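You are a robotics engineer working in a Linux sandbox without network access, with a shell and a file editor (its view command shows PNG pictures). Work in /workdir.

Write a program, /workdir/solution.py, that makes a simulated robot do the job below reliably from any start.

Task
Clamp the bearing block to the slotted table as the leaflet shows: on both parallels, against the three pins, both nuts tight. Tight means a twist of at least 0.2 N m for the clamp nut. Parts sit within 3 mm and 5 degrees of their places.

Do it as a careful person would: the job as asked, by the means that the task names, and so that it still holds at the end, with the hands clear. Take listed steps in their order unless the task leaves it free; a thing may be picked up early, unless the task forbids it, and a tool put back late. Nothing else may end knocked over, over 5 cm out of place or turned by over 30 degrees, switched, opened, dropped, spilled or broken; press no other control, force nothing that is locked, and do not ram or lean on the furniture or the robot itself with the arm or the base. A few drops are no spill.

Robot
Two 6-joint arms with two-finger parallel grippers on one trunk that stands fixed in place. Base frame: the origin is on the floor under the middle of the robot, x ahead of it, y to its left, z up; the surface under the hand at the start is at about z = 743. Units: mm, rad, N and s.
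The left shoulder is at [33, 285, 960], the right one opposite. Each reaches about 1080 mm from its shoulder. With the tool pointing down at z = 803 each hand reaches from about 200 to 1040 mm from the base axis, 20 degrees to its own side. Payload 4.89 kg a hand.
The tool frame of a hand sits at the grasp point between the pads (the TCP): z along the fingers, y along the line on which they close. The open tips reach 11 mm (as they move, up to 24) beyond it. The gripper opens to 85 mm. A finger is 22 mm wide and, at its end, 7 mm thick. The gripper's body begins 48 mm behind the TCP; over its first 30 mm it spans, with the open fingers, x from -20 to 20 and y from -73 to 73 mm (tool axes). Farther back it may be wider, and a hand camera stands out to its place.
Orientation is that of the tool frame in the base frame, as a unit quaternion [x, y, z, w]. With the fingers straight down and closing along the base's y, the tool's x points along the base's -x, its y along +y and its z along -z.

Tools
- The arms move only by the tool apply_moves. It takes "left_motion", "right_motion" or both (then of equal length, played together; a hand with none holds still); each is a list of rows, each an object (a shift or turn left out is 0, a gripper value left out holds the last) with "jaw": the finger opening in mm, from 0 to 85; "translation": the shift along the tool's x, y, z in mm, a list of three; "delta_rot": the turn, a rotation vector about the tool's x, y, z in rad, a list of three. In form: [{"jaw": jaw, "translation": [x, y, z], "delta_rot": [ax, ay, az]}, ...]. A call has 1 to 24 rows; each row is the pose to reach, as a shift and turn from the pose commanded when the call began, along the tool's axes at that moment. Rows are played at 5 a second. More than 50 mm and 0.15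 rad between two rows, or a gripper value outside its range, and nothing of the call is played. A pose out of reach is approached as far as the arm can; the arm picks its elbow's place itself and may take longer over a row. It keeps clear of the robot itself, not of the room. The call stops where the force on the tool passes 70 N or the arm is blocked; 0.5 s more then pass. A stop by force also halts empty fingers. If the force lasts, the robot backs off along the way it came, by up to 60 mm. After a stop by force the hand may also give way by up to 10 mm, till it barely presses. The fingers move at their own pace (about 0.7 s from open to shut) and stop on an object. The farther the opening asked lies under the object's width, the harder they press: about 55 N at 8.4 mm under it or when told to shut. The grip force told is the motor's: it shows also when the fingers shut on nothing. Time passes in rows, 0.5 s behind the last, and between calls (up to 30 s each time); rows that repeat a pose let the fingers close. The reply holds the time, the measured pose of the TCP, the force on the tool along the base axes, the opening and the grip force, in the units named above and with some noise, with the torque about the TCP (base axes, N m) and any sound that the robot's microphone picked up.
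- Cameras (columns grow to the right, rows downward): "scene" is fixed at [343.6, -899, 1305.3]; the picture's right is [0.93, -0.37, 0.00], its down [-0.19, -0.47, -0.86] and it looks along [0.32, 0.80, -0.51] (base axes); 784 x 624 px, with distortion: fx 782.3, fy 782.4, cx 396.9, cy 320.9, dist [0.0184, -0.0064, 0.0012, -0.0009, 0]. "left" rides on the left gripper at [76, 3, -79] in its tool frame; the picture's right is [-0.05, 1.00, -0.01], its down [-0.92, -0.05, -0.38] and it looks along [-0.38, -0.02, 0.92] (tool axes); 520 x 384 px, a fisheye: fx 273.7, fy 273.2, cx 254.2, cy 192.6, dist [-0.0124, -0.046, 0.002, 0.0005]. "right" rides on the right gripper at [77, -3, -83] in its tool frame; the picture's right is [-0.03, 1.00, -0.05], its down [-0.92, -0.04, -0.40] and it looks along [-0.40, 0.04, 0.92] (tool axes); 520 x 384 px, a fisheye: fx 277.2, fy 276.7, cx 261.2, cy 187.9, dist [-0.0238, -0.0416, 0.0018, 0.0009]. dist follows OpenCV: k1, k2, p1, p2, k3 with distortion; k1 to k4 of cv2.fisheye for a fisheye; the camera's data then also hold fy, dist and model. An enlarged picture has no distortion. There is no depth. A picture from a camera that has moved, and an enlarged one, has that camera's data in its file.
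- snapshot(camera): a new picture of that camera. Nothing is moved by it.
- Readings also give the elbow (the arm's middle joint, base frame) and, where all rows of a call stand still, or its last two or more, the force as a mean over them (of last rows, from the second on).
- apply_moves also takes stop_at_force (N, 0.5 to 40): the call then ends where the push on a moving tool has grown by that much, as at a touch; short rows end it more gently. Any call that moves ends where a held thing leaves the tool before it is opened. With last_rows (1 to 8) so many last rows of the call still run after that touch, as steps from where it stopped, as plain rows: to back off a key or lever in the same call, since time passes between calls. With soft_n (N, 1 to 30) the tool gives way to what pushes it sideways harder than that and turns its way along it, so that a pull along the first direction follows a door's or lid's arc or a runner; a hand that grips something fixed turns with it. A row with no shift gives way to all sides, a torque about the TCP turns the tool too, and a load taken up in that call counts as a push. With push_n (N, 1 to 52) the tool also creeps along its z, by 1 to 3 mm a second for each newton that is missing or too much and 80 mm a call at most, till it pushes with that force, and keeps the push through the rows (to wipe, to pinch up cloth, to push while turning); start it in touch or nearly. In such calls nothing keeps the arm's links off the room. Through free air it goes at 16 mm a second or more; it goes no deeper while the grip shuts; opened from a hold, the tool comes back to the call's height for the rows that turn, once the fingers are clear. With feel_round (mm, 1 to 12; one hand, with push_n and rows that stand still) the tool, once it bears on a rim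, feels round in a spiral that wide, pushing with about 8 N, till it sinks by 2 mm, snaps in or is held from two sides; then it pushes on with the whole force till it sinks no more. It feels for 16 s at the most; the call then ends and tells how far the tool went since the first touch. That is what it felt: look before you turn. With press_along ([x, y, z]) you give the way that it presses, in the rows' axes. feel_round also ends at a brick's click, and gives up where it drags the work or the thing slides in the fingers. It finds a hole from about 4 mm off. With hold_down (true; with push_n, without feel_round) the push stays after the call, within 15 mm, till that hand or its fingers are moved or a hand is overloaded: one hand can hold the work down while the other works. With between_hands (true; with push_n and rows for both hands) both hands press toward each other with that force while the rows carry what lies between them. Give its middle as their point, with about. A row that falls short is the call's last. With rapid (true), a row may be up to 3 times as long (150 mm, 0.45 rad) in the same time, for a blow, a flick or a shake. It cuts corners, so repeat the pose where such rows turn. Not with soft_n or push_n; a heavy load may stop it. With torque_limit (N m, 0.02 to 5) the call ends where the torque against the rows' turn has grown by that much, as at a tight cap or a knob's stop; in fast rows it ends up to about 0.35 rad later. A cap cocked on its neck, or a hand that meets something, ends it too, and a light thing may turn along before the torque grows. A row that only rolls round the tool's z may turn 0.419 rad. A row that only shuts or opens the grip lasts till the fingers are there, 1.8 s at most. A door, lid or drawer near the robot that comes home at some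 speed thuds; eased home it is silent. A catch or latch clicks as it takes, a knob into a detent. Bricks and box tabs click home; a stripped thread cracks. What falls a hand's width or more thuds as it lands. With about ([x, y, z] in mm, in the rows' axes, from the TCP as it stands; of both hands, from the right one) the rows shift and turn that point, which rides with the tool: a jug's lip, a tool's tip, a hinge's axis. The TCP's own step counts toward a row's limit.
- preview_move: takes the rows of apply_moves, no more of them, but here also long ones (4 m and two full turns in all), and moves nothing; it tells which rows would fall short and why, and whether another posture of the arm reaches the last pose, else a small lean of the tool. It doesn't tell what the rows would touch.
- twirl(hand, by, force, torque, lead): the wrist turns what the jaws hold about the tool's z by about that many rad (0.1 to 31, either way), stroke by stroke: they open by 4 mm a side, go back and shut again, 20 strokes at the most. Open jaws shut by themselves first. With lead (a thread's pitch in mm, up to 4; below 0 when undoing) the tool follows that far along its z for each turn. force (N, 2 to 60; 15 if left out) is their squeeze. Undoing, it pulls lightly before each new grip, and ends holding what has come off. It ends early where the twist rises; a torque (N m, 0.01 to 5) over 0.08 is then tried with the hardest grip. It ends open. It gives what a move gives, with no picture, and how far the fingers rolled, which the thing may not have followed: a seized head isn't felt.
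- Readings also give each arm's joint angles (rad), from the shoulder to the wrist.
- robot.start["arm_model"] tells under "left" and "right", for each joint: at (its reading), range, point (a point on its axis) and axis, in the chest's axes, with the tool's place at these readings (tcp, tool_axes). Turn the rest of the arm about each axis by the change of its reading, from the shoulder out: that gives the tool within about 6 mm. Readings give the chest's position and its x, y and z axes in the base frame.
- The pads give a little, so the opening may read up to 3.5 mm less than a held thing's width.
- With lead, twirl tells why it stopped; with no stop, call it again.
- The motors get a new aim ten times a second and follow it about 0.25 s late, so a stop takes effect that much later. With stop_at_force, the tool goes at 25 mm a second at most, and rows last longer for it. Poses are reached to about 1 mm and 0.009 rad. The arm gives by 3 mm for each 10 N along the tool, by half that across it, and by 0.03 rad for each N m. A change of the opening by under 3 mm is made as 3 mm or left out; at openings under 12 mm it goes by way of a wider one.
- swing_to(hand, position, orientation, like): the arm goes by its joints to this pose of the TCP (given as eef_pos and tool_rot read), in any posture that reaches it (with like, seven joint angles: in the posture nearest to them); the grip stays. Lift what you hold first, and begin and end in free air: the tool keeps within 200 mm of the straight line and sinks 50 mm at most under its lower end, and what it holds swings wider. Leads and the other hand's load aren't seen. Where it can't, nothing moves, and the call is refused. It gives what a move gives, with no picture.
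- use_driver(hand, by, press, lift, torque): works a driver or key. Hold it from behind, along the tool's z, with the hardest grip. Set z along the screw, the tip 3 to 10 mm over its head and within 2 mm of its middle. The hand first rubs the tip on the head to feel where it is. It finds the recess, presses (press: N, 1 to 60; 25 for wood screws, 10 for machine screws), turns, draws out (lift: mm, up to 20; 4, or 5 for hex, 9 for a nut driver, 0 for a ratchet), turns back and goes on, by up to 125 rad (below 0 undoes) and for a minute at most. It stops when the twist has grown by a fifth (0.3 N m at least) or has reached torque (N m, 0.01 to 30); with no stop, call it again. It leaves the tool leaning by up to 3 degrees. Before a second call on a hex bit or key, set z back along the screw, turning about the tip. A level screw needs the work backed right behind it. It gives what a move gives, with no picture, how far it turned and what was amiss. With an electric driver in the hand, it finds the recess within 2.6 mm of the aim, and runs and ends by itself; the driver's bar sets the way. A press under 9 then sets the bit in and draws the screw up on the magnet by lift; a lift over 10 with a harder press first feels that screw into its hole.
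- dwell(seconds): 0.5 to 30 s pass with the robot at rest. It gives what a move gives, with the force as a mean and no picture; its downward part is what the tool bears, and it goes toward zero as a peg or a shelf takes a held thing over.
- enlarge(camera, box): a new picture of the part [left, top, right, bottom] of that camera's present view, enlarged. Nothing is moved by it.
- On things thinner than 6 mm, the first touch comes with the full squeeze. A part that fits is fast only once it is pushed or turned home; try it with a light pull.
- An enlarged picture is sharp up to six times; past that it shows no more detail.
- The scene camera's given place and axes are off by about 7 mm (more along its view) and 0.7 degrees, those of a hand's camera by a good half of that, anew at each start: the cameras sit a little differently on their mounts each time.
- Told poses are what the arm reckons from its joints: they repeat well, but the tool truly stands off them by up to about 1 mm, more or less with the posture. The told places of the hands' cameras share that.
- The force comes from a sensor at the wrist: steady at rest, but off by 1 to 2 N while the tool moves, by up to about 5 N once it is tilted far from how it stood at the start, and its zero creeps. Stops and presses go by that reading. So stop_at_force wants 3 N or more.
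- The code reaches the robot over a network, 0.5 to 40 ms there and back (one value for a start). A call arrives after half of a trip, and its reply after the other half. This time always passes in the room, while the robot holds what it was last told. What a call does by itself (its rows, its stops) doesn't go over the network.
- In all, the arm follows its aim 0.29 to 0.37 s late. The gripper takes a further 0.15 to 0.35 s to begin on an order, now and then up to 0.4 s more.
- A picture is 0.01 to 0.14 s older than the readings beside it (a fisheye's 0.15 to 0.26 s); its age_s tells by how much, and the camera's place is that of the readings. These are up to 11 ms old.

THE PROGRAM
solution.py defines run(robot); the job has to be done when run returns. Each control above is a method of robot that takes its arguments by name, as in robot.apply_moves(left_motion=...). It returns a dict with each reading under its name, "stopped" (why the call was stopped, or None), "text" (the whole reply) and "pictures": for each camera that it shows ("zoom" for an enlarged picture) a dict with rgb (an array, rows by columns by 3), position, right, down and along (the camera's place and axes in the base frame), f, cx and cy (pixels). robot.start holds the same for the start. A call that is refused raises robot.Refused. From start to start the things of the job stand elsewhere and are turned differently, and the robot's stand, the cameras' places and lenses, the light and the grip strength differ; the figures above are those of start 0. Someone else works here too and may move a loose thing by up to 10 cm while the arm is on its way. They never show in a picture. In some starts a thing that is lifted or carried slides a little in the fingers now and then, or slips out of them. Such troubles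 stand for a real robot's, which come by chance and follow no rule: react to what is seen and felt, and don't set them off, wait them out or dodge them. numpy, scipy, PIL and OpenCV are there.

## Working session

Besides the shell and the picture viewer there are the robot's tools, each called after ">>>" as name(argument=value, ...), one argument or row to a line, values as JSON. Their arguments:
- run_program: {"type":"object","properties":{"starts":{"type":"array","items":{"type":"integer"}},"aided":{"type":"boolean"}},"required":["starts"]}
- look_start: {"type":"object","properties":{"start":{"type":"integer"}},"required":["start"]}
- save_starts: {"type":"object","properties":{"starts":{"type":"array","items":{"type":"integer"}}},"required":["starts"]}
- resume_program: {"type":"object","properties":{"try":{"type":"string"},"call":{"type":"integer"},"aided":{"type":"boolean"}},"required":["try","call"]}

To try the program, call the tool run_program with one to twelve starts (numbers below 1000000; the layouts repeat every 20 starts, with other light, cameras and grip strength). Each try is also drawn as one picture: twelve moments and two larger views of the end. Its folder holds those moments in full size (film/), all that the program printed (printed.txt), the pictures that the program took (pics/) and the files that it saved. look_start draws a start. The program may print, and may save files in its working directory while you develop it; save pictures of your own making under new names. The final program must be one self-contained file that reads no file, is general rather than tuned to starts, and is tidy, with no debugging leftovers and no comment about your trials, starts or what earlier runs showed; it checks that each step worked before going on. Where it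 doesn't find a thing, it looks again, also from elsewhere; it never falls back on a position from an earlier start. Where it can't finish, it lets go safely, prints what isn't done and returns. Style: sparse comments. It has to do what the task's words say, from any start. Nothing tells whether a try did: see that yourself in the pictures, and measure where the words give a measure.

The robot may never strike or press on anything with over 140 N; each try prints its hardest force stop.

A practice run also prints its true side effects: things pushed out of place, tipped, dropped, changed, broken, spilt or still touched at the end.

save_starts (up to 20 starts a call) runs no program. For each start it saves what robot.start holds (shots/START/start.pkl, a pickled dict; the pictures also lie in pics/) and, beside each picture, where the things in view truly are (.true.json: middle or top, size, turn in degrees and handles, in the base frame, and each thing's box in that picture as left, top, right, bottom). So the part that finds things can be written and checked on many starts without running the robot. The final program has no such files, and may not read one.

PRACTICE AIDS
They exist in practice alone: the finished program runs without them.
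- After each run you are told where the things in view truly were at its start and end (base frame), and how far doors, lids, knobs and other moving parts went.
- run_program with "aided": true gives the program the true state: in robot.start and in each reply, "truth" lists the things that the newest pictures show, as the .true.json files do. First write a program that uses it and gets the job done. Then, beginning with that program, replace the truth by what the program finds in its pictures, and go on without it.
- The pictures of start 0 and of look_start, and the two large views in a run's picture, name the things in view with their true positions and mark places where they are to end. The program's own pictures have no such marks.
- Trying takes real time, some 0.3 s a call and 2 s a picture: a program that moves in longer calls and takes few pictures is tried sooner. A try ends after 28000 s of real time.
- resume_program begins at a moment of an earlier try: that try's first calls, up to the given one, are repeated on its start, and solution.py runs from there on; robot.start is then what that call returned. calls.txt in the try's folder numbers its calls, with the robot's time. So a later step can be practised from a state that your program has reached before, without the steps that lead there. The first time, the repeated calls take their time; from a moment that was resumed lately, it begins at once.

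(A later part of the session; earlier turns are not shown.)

```bash
cd /workdir && grep -n -E "TRUTH|VERIFY strap|nudge_strap|no way|sits off" runs/032_start67/log.txt | sed -n '20,200p' | cut -c1-260
```

```text
132:   TRUTH 
134:   TRUTH 
142:   TRUTH 
145:   TRUTH 
148:   TRUTH HELD bolt [ 0.4 -0.3 -0.3]
152:   TRUTH HELD bolt [-0.0  0.5 -0.9]
162:   TRUTH 
168:   TRUTH 
171:   TRUTH 
174:   TRUTH HELD bolt [-0.3 -0.0 -0.3]
178:   TRUTH HELD bolt [-0.0 -0.5 -0.5]
188:   TRUTH 
192:   TRUTH 
194:   TRUTH 
196:   TRUTH 
198:   TRUTH 
200:   TRUTH 
202:   TRUTH 
212:   TRUTH 
215:   TRUTH 
218:   TRUTH HELD parallel [0.6 0.1 0.0]
223:   TRUTH HELD parallel [ 0.1 -0.8  1.2]
230:   TRUTH 
236:   TRUTH 
239:   TRUTH 
242:   TRUTH HELD parallel [0.1 0.4 0.0]
247:   TRUTH HELD parallel [-0.4 -0.7  0.2]
254:   TRUTH 
258:   TRUTH 
260:   TRUTH 
262:   TRUTH 
264:   TRUTH 
266:   TRUTH 
268:   TRUTH 
281:   TRUTH 
287:   TRUTH 
289:   TRUTH 
291:   TRUTH 
293:   TRUTH 
295:   TRUTH 
297:   TRUTH 
304:   TRUTH 
307:   TRUTH 
310:   TRUTH HELD block [0.1 0.3 0.2]
315:   TRUTH HELD block [-0.8 -0.5  1.0]
327:   TRUTH block+0 [0.2 1.1]
331:   TRUTH block+0 [0.2 1.1]
333:   TRUTH block+0 [0.2 1.1]
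335:   TRUTH block+0 [0.2 1.1]
337:   TRUTH block+0 [0.2 1.1]
339:   TRUTH block+0 [0.2 1.1]
341:   TRUTH block+0 [0.2 1.1]
354:   TRUTH block+0 [0.2 1.1]
357:   TRUTH block+0 [0.2 1.1]
360:   TRUTH HELD packer [ 0.4 -0.1 -0.1]; block+0 [0.2 1.1]
365:   TRUTH HELD packer [-0.1 -0.7  0.0]; block+0 [0.2 1.1]
372:   TRUTH block+0 [0.2 1.1]; packer-1 [-0.9 -1.4]
379:   TRUTH block+0 [0.2 1.1]; packer-1 [-0.9 -1.4]
382:   TRUTH block+0 [0.2 1.1]; packer-1 [-0.9 -1.4]
385:   TRUTH HELD packer [-0.1  0.9 -0.1]; block+0 [0.2 1.1]; packer-1 [-0.9 -1.4]
389:   TRUTH HELD packer [-0.8  0.1  0.0]; block+0 [0.2 1.1]; packer-1 [-0.9 -1.4]
396:   TRUTH block+0 [0.2 1.1]; packer+1 [-0.4  0.0]; packer-1 [-0.9 -1.4]
402:   TRUTH block+0 [0.2 1.1]; packer+1 [-0.4  0.0]; packer-1 [-0.9 -1.4]
404:   TRUTH block+0 [0.2 1.1]; packer+1 [-0.4  0.0]; packer-1 [-0.9 -1.4]
406:   TRUTH block+0 [0.2 1.1]; packer+1 [-0.4  0.0]; packer-1 [-0.9 -1.4]
408:   TRUTH block+0 [0.2 1.1]; packer+1 [-0.4  0.0]; packer-1 [-0.9 -1.4]
410:   TRUTH block+0 [0.2 1.1]; packer+1 [-0.4  0.0]; packer-1 [-0.9 -1.4]
412:   TRUTH block+0 [0.2 1.1]; packer+1 [-0.4  0.0]; packer-1 [-0.9 -1.4]
428:   TRUTH block+0 [0.2 1.1]; packer+1 [-0.4  0.0]; packer-1 [-0.9 -1.4]
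431:   TRUTH block+0 [0.2 1.1]; packer+1 [-0.4  0.0]; packer-1 [-0.9 -1.4]
434:   TRUTH HELD strap [-0.1 -0.2 -0.0]; block+0 [0.2 1.1]; packer+1 [-0.4  0.0]; packer-1 [-0.9 -1.4]
438:   TRUTH HELD strap [ 0.0 -0.1 -0.0]; block+0 [0.2 1.1]; packer+1 [-0.4  0.0]; packer-1 [-0.9 -1.4]
445:   TRUTH block+0 [0.2 1.1]; packer+1 [ 0.5 -0.2]; packer-1 [-0.9 -1.4]; strap+1 [-2.4  0.1]
451:   TRUTH block+0 [0.2 1.1]; packer+1 [ 0.5 -0.2]; packer-1 [-0.9 -1.4]; strap+1 [-2.4  0.1]
454:   TRUTH block+0 [0.2 1.1]; packer+1 [ 0.5 -0.2]; packer-1 [-0.9 -1.4]; strap+1 [-2.4  0.1]
457:   TRUTH HELD strap [ 0.1 -0.1 -0.0]; block+0 [0.2 1.1]; packer+1 [ 0.5 -0.2]; packer-1 [-0.9 -1.4]; strap+1 [-2.4  0.1]
462:   TRUTH HELD strap [-0.0 -1.1  0.1]; block+0 [0.2 1.1]; packer+1 [ 0.5 -0.2]; packer-1 [-0.9 -1.4]; strap+1 [-2.4  0.1]
469:   TRUTH block+0 [0.2 1.1]; packer+1 [ 0.5 -0.2]; packer-1 [-0.9 -1.4]; strap+1 [-2.4  0.1]; strap-1 [ 2.2 -0.7]
473:   TRUTH block+0 [0.2 1.1]; packer+1 [ 0.5 -0.2]; packer-1 [-0.9 -1.4]; strap+1 [-2.4  0.1]; strap-1 [ 2.2 -0.7]
475:   TRUTH block+0 [0.2 1.1]; packer+1 [ 0.5 -0.2]; packer-1 [-0.9 -1.4]; strap+1 [-2.4  0.1]; strap-1 [ 2.2 -0.7]
477:   TRUTH block+0 [0.2 1.1]; packer+1 [ 0.5 -0.2]; packer-1 [-0.9 -1.4]; strap+1 [-2.4  0.1]; strap-1 [ 2.2 -0.7]
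479:   TRUTH block+0 [0.2 1.1]; packer+1 [ 0.5 -0.2]; packer-1 [-0.9 -1.4]; strap+1 [-2.4  0.1]; strap-1 [ 2.2 -0.7]
481:   TRUTH block+0 [0.2 1.1]; packer+1 [ 0.5 -0.2]; packer-1 [-0.9 -1.4]; strap+1 [-2.4  0.1]; strap-1 [ 2.2 -0.7]
483:   TRUTH block+0 [0.2 1.1]; packer+1 [ 0.5 -0.2]; packer-1 [-0.9 -1.4]; strap+1 [-2.4  0.1]; strap-1 [ 2.2 -0.7]
485:   VERIFY strap [-2.5  0.0] -0.2 v70% s0.84 
486:   VERIFY strap [1.7 0.0] -0.3 v71% s0.82 
501:   TRUTH block+0 [0.2 1.1]; packer+1 [ 0.5 -0.2]; packer-1 [-0.9 -1.4]; strap+1 [-2.4  0.1]; strap-1 [ 2.2 -0.7]
505:   TRUTH block+0 [0.2 1.1]; packer+1 [ 0.5 -0.2]; packer-1 [-0.9 -1.4]; strap+1 [-2.4  0.1]; strap-1 [ 2.2 -0.7]
509:   TRUTH HELD nut [0.1 0.3 0.0]; block+0 [0.2 1.1]; packer+1 [ 0.5 -0.2]; packer-1 [-0.9 -1.4]; strap+1 [-2.4  0.1]; strap-1 [ 2.2 -0.7]
513:   TRUTH HELD nut [-0.2 -0.2  3.4]; block+0 [0.2 1.1]; packer+1 [ 0.5 -0.2]; packer-1 [-0.9 -1.4]; strap+1 [-2.4  0.1]; strap-1 [ 2.2 -0.7]
568:   TRUTH block+0 [0.2 1.1]; nut-1 [ 0.1 -0.1]; packer+1 [ 0.5 -0.2]; packer-1 [-0.9 -1.4]; strap+1 [-2.4  0.1]; strap-1 [ 2.2 -0.7]
572:   TRUTH block+0 [0.2 1.1]; nut-1 [ 0.1 -0.1]; packer+1 [ 0.5 -0.2]; packer-1 [-0.9 -1.4]; strap+1 [-2.4  0.1]; strap-1 [ 2.2 -0.7]
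574:   TRUTH block+0 [0.2 1.1]; nut-1 [ 0.1 -0.1]; packer+1 [ 0.5 -0.2]; packer-1 [-0.9 -1.4]; strap+1 [-2.4  0.1]; strap-1 [ 2.2 -0.7]
576:   TRUTH block+0 [0.2 1.1]; nut-1 [ 0.1 -0.1]; packer+1 [ 0.5 -0.2]; packer-1 [-0.9 -1.4]; strap+1 [-2.4  0.1]; strap-1 [ 2.2 -0.7]
578:   TRUTH block+0 [0.2 1.1]; nut-1 [ 0.1 -0.1]; packer+1 [ 0.5 -0.2]; packer-1 [-0.9 -1.4]; strap+1 [-2.4  0.1]; strap-1 [ 2.2 -0.7]
580:   TRUTH block+0 [0.2 1.1]; nut-1 [ 0.1 -0.1]; packer+1 [ 0.5 -0.2]; packer-1 [-0.9 -1.4]; strap+1 [-2.4  0.1]; strap-1 [ 2.2 -0.7]
582:   TRUTH block+0 [0.2 1.1]; nut-1 [ 0.1 -0.1]; packer+1 [ 0.5 -0.2]; packer-1 [-0.9 -1.4]; strap+1 [-2.4  0.1]; strap-1 [ 2.2 -0.7]
584:   VERIFY strap [1.7 0.0] -0.3 v52% s0.78 
589:   TRUTH block+0 [0.2 1.1]; nut-1 [ 0.1 -0.1]; packer+1 [ 0.5 -0.2]; packer-1 [-0.9 -1.4]; strap+1 [-2.4  0.1]; strap-1 [ 2.2 -0.7]
592:   TRUTH block+0 [0.2 1.1]; nut-1 [ 0.1 -0.1]; packer+1 [ 0.5 -0.2]; packer-1 [-0.9 -1.4]; strap+1 [-2.4  0.1]; strap-1 [ 2.2 -0.7]
595:   TRUTH HELD strap [-0.3 -1.2 -0.4]; block+0 [0.2 1.1]; nut-1 [0.3 0.9]; packer+1 [ 0.5 -0.2]; packer-1 [-0.9 -1.4]; strap+1 [-2.4  0.1]
597:#459 nudge_strap<shift_nut l  16  [-79.8   0.1  92.1] F [-0.1 -0.1  0.1] M-0.03 o 29.2 
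599:#461 let_go<nudge_strap l    [-79.6   0.6 125.3] F [ 0.0 -0.1 -0.2] M-0.02 o 41.6 
600:   TRUTH block+0 [0.2 1.1]; nut-1 [-1.9  0.3]; packer+1 [ 0.5 -0.2]; packer-1 [-0.9 -1.4]; strap+1 [-2.4  0.1]; strap-1 [ 2.2 -0.7]
605:   TRUTH block+0 [0.2 1.1]; nut-1 [-1.9  0.3]; packer+1 [ 0.5 -0.2]; packer-1 [-0.9 -1.4]; strap+1 [-2.4  0.1]; strap-1 [ 2.2 -0.7]
609:   TRUTH block+0 [0.2 1.1]; nut-1 [-1.9  0.3]; packer+1 [ 0.5 -0.2]; packer-1 [-0.9 -1.4]; strap+1 [-2.4  0.1]; strap-1 [ 2.2 -0.7]
613:   TRUTH HELD nut [-0.2 -0.3  0.3]; block+0 [0.2 1.1]; packer+1 [ 0.5 -0.2]; packer-1 [-0.9 -1.4]; strap+1 [-2.4  0.1]; strap-1 [ 2.2 -0.7]
630:   TRUTH block+0 [0.2 1.1]; nut-1 [ 0.1 -0.1]; packer+1 [ 0.5 -0.2]; packer-1 [-0.9 -1.4]; strap+1 [-2.4  0.1]; strap-1 [2.4 0.2]
638:   TRUTH block+0 [0.2 1.1]; nut-1 [ 0.1 -0.1]; packer+1 [ 0.5 -0.2]; packer-1 [-0.9 -1.4]; strap+1 [-2.4  0.1]; strap-1 [2.4 0.2]
642:   TRUTH block+0 [0.2 1.1]; nut-1 [ 0.1 -0.1]; packer+1 [ 0.5 -0.2]; packer-1 [-0.9 -1.4]; strap+1 [-2.4  0.1]; strap-1 [2.4 0.2]
646:   TRUTH HELD nut [-0.3  0.0  0.2]; block+0 [0.2 1.1]; nut-1 [ 0.1 -0.1]; packer+1 [ 0.5 -0.2]; packer-1 [-0.9 -1.4]; strap+1 [-2.4  0.1]; strap-1 [2.4 0.2]
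651:   TRUTH HELD nut [-0.0  0.1  0.1]; block+0 [0.2 1.1]; nut-1 [ 0.1 -0.1]; packer+1 [ 0.5 -0.2]; packer-1 [-0.9 -1.4]; strap+1 [-2.4  0.1]; strap-1 [2.4 0.2]
657:   TRUTH block+0 [0.2 1.1]; nut-1 [ 0.1 -0.1]; packer+1 [ 0.5 -0.2]; packer-1 [-0.9 -1.4]; strap+1 [-2.4  0.1]; strap-1 [2.4 0.2]
663:   TRUTH block+0 [0.2 1.1]; nut-1 [ 0.1 -0.1]; packer+1 [ 0.5 -0.2]; packer-1 [-0.9 -1.4]; strap+1 [-2.4  0.1]; strap-1 [2.4 0.2]
667:   TRUTH block+0 [0.2 1.1]; nut-1 [ 0.1 -0.1]; packer+1 [ 0.5 -0.2]; packer-1 [-0.9 -1.4]; strap+1 [-2.4  0.1]; strap-1 [2.4 0.2]
671:   TRUTH HELD nut [ 0.1 -0.3  0.0]; block+0 [0.2 1.1]; nut-1 [ 0.1 -0.1]; packer+1 [ 0.5 -0.2]; packer-1 [-0.9 -1.4]; strap+1 [-2.4  0.1]; strap-1 [2.4 0.2]
675:   TRUTH HELD nut [ 0.2  0.4 -0.6]; block+0 [0.2 1.1]; nut-1 [ 0.1 -0.1]; packer+1 [ 0.5 -0.2]; packer-1 [-0.9 -1.4]; strap+1 [-2.4  0.1]; strap-1 [2.4 0.2]
728:   TRUTH block+0 [0.2 1.1]; nut+1 [-0.0  0.4]; nut-1 [ 0.1 -0.1]; packer+1 [ 0.5 -0.2]; packer-1 [-0.9 -1.4]; strap+1 [-2.4  0.1]; strap-1 [2.4 0.2]
733:   TRUTH block+0 [0.2 1.1]; nut+1 [-0.0  0.4]; nut-1 [ 0.1 -0.1]; packer+1 [ 0.5 -0.2]; packer-1 [-0.9 -1.4]; strap+1 [-2.4  0.1]; strap-1 [2.4 0.2]
735:   TRUTH block+0 [0.2 1.1]; nut+1 [-0.0  0.4]; nut-1 [ 0.1 -0.1]; packer+1 [ 0.5 -0.2]; packer-1 [-0.9 -1.4]; strap+1 [-2.4  0.1]; strap-1 [2.4 0.2]
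737:   TRUTH block+0 [0.2 1.1]; nut+1 [-0.0  0.4]; nut-1 [ 0.1 -0.1]; packer+1 [ 0.5 -0.2]; packer-1 [-0.9 -1.4]; strap+1 [-2.4  0.1]; strap-1 [2.4 0.2]
739:   TRUTH block+0 [0.2 1.1]; nut+1 [-0.0  0.4]; nut-1 [ 0.1 -0.1]; packer+1 [ 0.5 -0.2]; packer-1 [-0.9 -1.4]; strap+1 [-2.4  0.1]; strap-1 [2.4 0.2]
741:   TRUTH block+0 [0.2 1.1]; nut+1 [-0.0  0.4]; nut-1 [ 0.1 -0.1]; packer+1 [ 0.5 -0.2]; packer-1 [-0.9 -1.4]; strap+1 [-2.4  0.1]; strap-1 [2.4 0.2]
743:   TRUTH block+0 [0.2 1.1]; nut+1 [-0.0  0.4]; nut-1 [ 0.1 -0.1]; packer+1 [ 0.5 -0.2]; packer-1 [-0.9 -1.4]; strap+1 [-2.4  0.1]; strap-1 [2.4 0.2]
747:   VERIFY strap [-2.6 -0.1] -0.1 v50% s0.79 OFF
748:   VERIFY strap [1.7 0.1] -0.2 v52% s0.79 
763:   TRUTH block+0 [0.2 1.1]; nut+1 [-0.0  0.4]; nut-1 [ 0.1 -0.1]; packer+1 [ 0.5 -0.2]; packer-1 [-0.9 -1.4]; strap+1 [-2.4  0.1]; strap-1 [2.4 0.2]
767:   TRUTH block+0 [0.2 1.1]; nut+1 [-0.0  0.4]; nut-1 [ 0.1 -0.1]; packer+1 [ 0.5 -0.2]; packer-1 [-0.9 -1.4]; strap+1 [-2.4  0.1]; strap-1 [2.4 0.2]
771:   TRUTH HELD nut [-0.3 -0.2  0.3]; block+0 [0.2 1.1]; nut-1 [ 0.1 -0.1]; packer+1 [ 0.5 -0.2]; packer-1 [-0.9 -1.4]; strap+1 [-2.4  0.1]; strap-1 [2.4 0.2]
784:   TRUTH block+0 [0.2 1.1]; nut+1 [-0.0  0.4]; nut-1 [ 0.1 -0.1]; packer+1 [ 0.5 -0.2]; packer-1 [-0.9 -1.4]; strap+1 [-2.4  0.1]; strap-1 [2.4 0.2]
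787:   TRUTH block+0 [0.2 1.1]; nut+1 [-0.0  0.4]; nut-1 [ 0.1 -0.1]; packer+1 [ 0.5 -0.2]; packer-1 [-0.9 -1.4]; strap+1 [-2.4  0.1]; strap-1 [2.4 0.2]
789:   TRUTH block+0 [0.2 1.1]; nut+1 [-0.0  0.4]; nut-1 [ 0.1 -0.1]; packer+1 [ 0.5 -0.2]; packer-1 [-0.9 -1.4]; strap+1 [-2.4  0.1]; strap-1 [2.4 0.2]
791:   TRUTH block+0 [0.2 1.1]; nut+1 [-0.0  0.4]; nut-1 [ 0.1 -0.1]; packer+1 [ 0.5 -0.2]; packer-1 [-0.9 -1.4]; strap+1 [-2.4  0.1]; strap-1 [2.4 0.2]
793:   TRUTH block+0 [0.2 1.1]; nut+1 [-0.0  0.4]; nut-1 [ 0.1 -0.1]; packer+1 [ 0.5 -0.2]; packer-1 [-0.9 -1.4]; strap+1 [-2.4  0.1]; strap-1 [2.4 0.2]
795:   TRUTH block+0 [0.2 1.1]; nut+1 [-0.0  0.4]; nut-1 [ 0.1 -0.1]; packer+1 [ 0.5 -0.2]; packer-1 [-0.9 -1.4]; strap+1 [-2.4  0.1]; strap-1 [2.4 0.2]
797:   TRUTH block+0 [0.2 1.1]; nut+1 [-0.0  0.4]; nut-1 [ 0.1 -0.1]; packer+1 [ 0.5 -0.2]; packer-1 [-0.9 -1.4]; strap+1 [-2.4  0.1]; strap-1 [2.4 0.2]
799:   VERIFY strap [73.7 -0.2 71.9] -0.1 v50% s0.79 
804:   TRUTH block+0 [0.2 1.1]; nut+1 [-0.0  0.4]; nut-1 [ 0.1 -0.1]; packer+1 [ 0.5 -0.2]; packer-1 [-0.9 -1.4]; strap+1 [-2.4  0.1]; strap-1 [2.4 0.2]
807:   TRUTH block+0 [0.2 1.1]; nut+1 [-0.0  0.4]; nut-1 [ 0.1 -0.1]; packer+1 [ 0.5 -0.2]; packer-1 [-0.9 -1.4]; strap+1 [-2.4  0.1]; strap-1 [2.4 0.2]
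810:   TRUTH HELD strap [-0.7  0.5 -0.4]; block+0 [0.2 1.1]; nut+1 [-0.2 -0.6]; nut-1 [ 0.1 -0.1]; packer+1 [ 0.5 -0.2]; packer-1 [-0.9 -1.4]; strap-1 [2.4 0.2]
812:#618 nudge_strap<shift_nut l  16  [79.1 -0.5 90.5] F [-0.3  0.2 -0.2] M-0.02 o 29.2 
814:#620 let_go<nudge_strap l    [ 79.2  -0.3 124.9] F [-0.3 -0.2 -0.9] M-0.01 o 41.6 
815:   TRUTH block+0 [0.2 1.1]; nut+1 [2.2 0.9]; nut-1 [ 0.1 -0.1]; packer+1 [ 0.5 -0.2]; packer-1 [-0.9 -1.4]; strap+1 [-2.4  0.1]; strap-1 [2.4 0.2]
820:   TRUTH block+0 [0.2 1.1]; nut+1 [2.2 0.9]; nut-1 [ 0.1 -0.1]; packer+1 [ 0.5 -0.2]; packer-1 [-0.9 -1.4]; strap+1 [-2.4  0.1]; strap-1 [2.4 0.2]
824:   TRUTH block+0 [0.2 1.1]; nut+1 [2.2 0.9]; nut-1 [ 0.1 -0.1]; packer+1 [ 0.5 -0.2]; packer-1 [-0.9 -1.4]; strap+1 [-2.4  0.1]; strap-1 [2.4 0.2]
828:   TRUTH HELD nut [-0.4 -0.2 -0.7]; block+0 [0.2 1.1]; nut-1 [ 0.1 -0.1]; packer+1 [ 0.5 -0.2]; packer-1 [-0.9 -1.4]; strap+1 [-2.4  0.1]; strap-1 [2.4 0.2]
842:   TRUTH block+0 [0.2 1.1]; nut+1 [1.0 0.2]; nut-1 [ 0.1 -0.1]; packer+1 [ 0.5 -0.2]; packer-1 [-0.9 -1.4]; strap+1 [-3.4  0.3]; strap-1 [2.4 0.2]
847:   TRUTH block+0 [0.2 1.1]; nut+1 [1.0 0.2]; nut-1 [ 0.1 -0.1]; packer+1 [ 0.5 -0.2]; packer-1 [-0.9 -1.4]; strap+1 [-3.4  0.3]; strap-1 [2.4 0.2]
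849:   TRUTH block+0 [0.2 1.1]; nut+1 [1.0 0.2]; nut-1 [ 0.1 -0.1]; packer+1 [ 0.5 -0.2]; packer-1 [-0.9 -1.4]; strap+1 [-3.4  0.3]; strap-1 [2.4 0.2]
851:   TRUTH block+0 [0.2 1.1]; nut+1 [1.0 0.2]; nut-1 [ 0.1 -0.1]; packer+1 [ 0.5 -0.2]; packer-1 [-0.9 -1.4]; strap+1 [-3.4  0.3]; strap-1 [2.4 0.2]
853:   TRUTH block+0 [0.2 1.1]; nut+1 [1.0 0.2]; nut-1 [ 0.1 -0.1]; packer+1 [ 0.5 -0.2]; packer-1 [-0.9 -1.4]; strap+1 [-3.4  0.3]; strap-1 [2.4 0.2]
855:   TRUTH block+0 [0.2 1.1]; nut+1 [1.0 0.2]; nut-1 [ 0.1 -0.1]; packer+1 [ 0.5 -0.2]; packer-1 [-0.9 -1.4]; strap+1 [-3.4  0.3]; strap-1 [2.4 0.2]
857:   TRUTH block+0 [0.2 1.1]; nut+1 [1.0 0.2]; nut-1 [ 0.1 -0.1]; packer+1 [ 0.5 -0.2]; packer-1 [-0.9 -1.4]; strap+1 [-3.4  0.3]; strap-1 [2.4 0.2]
861:   VERIFY strap [-2.6  0.1] -0.2 v51% s0.79 OFF
862:   VERIFY strap [1.8 0.0] -0.1 v52% s0.79 
877:   TRUTH block+0 [0.2 1.1]; nut+1 [1.0 0.2]; nut-1 [ 0.1 -0.1]; packer+1 [ 0.5 -0.2]; packer-1 [-0.9 -1.4]; strap+1 [-3.4  0.3]; strap-1 [2.4 0.2]
881:   TRUTH block+0 [0.2 1.1]; nut+1 [1.0 0.2]; nut-1 [ 0.1 -0.1]; packer+1 [ 0.5 -0.2]; packer-1 [-0.9 -1.4]; strap+1 [-3.4  0.3]; strap-1 [2.4 0.2]
885:   TRUTH HELD nut [ 0.1 -0.1  0.3]; block+0 [0.2 1.1]; nut-1 [ 0.1 -0.1]; packer+1 [ 0.5 -0.2]; packer-1 [-0.9 -1.4]; strap+1 [-3.4  0.3]; strap-1 [2.4 0.2]
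898:   TRUTH block+0 [0.2 1.1]; nut+1 [-0.2 -0.6]; nut-1 [ 0.1 -0.1]; packer+1 [ 0.5 -0.2]; packer-1 [-0.9 -1.4]; strap+1 [-3.4  0.3]; strap-1 [2.4 0.2]
901:   TRUTH block+0 [0.2 1.1]; nut+1 [-0.2 -0.6]; nut-1 [ 0.1 -0.1]; packer+1 [ 0.5 -0.2]; packer-1 [-0.9 -1.4]; strap+1 [-3.4  0.3]; strap-1 [2.4 0.2]
903:   TRUTH block+0 [0.2 1.1]; nut+1 [-0.2 -0.6]; nut-1 [ 0.1 -0.1]; packer+1 [ 0.5 -0.2]; packer-1 [-0.9 -1.4]; strap+1 [-3.4  0.3]; strap-1 [2.4 0.2]
905:   TRUTH block+0 [0.2 1.1]; nut+1 [-0.2 -0.6]; nut-1 [ 0.1 -0.1]; packer+1 [ 0.5 -0.2]; packer-1 [-0.9 -1.4]; strap+1 [-3.4  0.3]; strap-1 [2.4 0.2]
907:   TRUTH block+0 [0.2 1.1]; nut+1 [-0.2 -0.6]; nut-1 [ 0.1 -0.1]; packer+1 [ 0.5 -0.2]; packer-1 [-0.9 -1.4]; strap+1 [-3.4  0.3]; strap-1 [2.4 0.2]
909:   TRUTH block+0 [0.2 1.1]; nut+1 [-0.2 -0.6]; nut-1 [ 0.1 -0.1]; packer+1 [ 0.5 -0.2]; packer-1 [-0.9 -1.4]; strap+1 [-3.4  0.3]; strap-1 [2.4 0.2]
911:   TRUTH block+0 [0.2 1.1]; nut+1 [-0.2 -0.6]; nut-1 [ 0.1 -0.1]; packer+1 [ 0.5 -0.2]; packer-1 [-0.9 -1.4]; strap+1 [-3.4  0.3]; strap-1 [2.4 0.2]
913:   VERIFY strap [73.4  0.0 71.9] -0.1 v51% s0.79 
918:   TRUTH block+0 [0.2 1.1]; nut+1 [-0.2 -0.6]; nut-1 [ 0.1 -0.1]; packer+1 [ 0.5 -0.2]; packer-1 [-0.9 -1.4]; strap+1 [-3.4  0.3]; strap-1 [2.4 0.2]
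921:   TRUTH block+0 [0.2 1.1]; nut+1 [-0.2 -0.6]; nut-1 [ 0.1 -0.1]; packer+1 [ 0.5 -0.2]; packer-1 [-0.9 -1.4]; strap+1 [-3.4  0.3]; strap-1 [2.4 0.2]
924:   TRUTH HELD strap [ 0.2 -0.4 -0.4]; block+0 [0.2 1.1]; nut+1 [0.2 1.4]; nut-1 [ 0.1 -0.1]; packer+1 [ 0.5 -0.2]; packer-1 [-0.9 -1.4]; strap-1 [2.4 0.2]
926:#695 nudge_strap<shift_nut l  16  [79.0  0.2 90.5] F [-0.3  0.4 -0.1] M-0.02 o 29.2 
928:#697 let_go<nudge_strap l    [ 79.1   0.0 125.4] F [-0.5  0.7 -0.8] M-0.02 o 42.1 
929:   TRUTH block+0 [0.2 1.1]; nut+1 [4.1 0.5]; nut-1 [ 0.1 -0.1]; packer+1 [ 0.5 -0.2]; packer-1 [-0.9 -1.4]; strap+1 [-3.4  0.3]; strap-1 [2.4 0.2]
934:   TRUTH block+0 [0.2 1.1]; nut+1 [4.1 0.5]; nut-1 [ 0.1 -0.1]; packer+1 [ 0.5 -0.2]; packer-1 [-0.9 -1.4]; strap+1 [-3.4  0.3]; strap-1 [2.4 0.2]
938:   TRUTH block+0 [0.2 1.1]; nut+1 [4.1 0.5]; nut-1 [ 0.1 -0.1]; packer+1 [ 0.5 -0.2]; packer-1 [-0.9 -1.4]; strap+1 [-3.4  0.3]; strap-1 [2.4 0.2]
942:   TRUTH HELD nut [-0.3 -0.7  0.3]; block+0 [0.2 1.1]; nut-1 [ 0.1 -0.1]; packer+1 [ 0.5 -0.2]; packer-1 [-0.9 -1.4]; strap+1 [-3.4  0.3]; strap-1 [2.4 0.2]
957:   TRUTH block+0 [0.2 1.1]; nut+1 [ 2.9 -0.3]; nut-1 [ 0.1 -0.1]; packer+1 [ 0.5 -0.2]; packer-1 [-0.9 -1.4]; strap+1 [-3.4  0.3]; strap-1 [2.4 0.2]
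961:   TRUTH block+0 [0.2 1.1]; nut+1 [ 2.9 -0.3]; nut-1 [ 0.1 -0.1]; packer+1 [ 0.5 -0.2]; packer-1 [-0.9 -1.4]; strap+1 [-3.4  0.3]; strap-1 [2.4 0.2]
963:   TRUTH block+0 [0.2 1.1]; nut+1 [ 2.9 -0.3]; nut-1 [ 0.1 -0.1]; packer+1 [ 0.5 -0.2]; packer-1 [-0.9 -1.4]; strap+1 [-3.4  0.3]; strap-1 [2.4 0.2]
965:   TRUTH block+0 [0.2 1.1]; nut+1 [ 2.9 -0.3]; nut-1 [ 0.1 -0.1]; packer+1 [ 0.5 -0.2]; packer-1 [-0.9 -1.4]; strap+1 [-3.4  0.3]; strap-1 [2.4 0.2]
967:   TRUTH block+0 [0.2 1.1]; nut+1 [ 2.9 -0.3]; nut-1 [ 0.1 -0.1]; packer+1 [ 0.5 -0.2]; packer-1 [-0.9 -1.4]; strap+1 [-3.4  0.3]; strap-1 [2.4 0.2]
969:   TRUTH block+0 [0.2 1.1]; nut+1 [ 2.9 -0.3]; nut-1 [ 0.1 -0.1]; packer+1 [ 0.5 -0.2]; packer-1 [-0.9 -1.4]; strap+1 [-3.4  0.3]; strap-1 [2.4 0.2]
```

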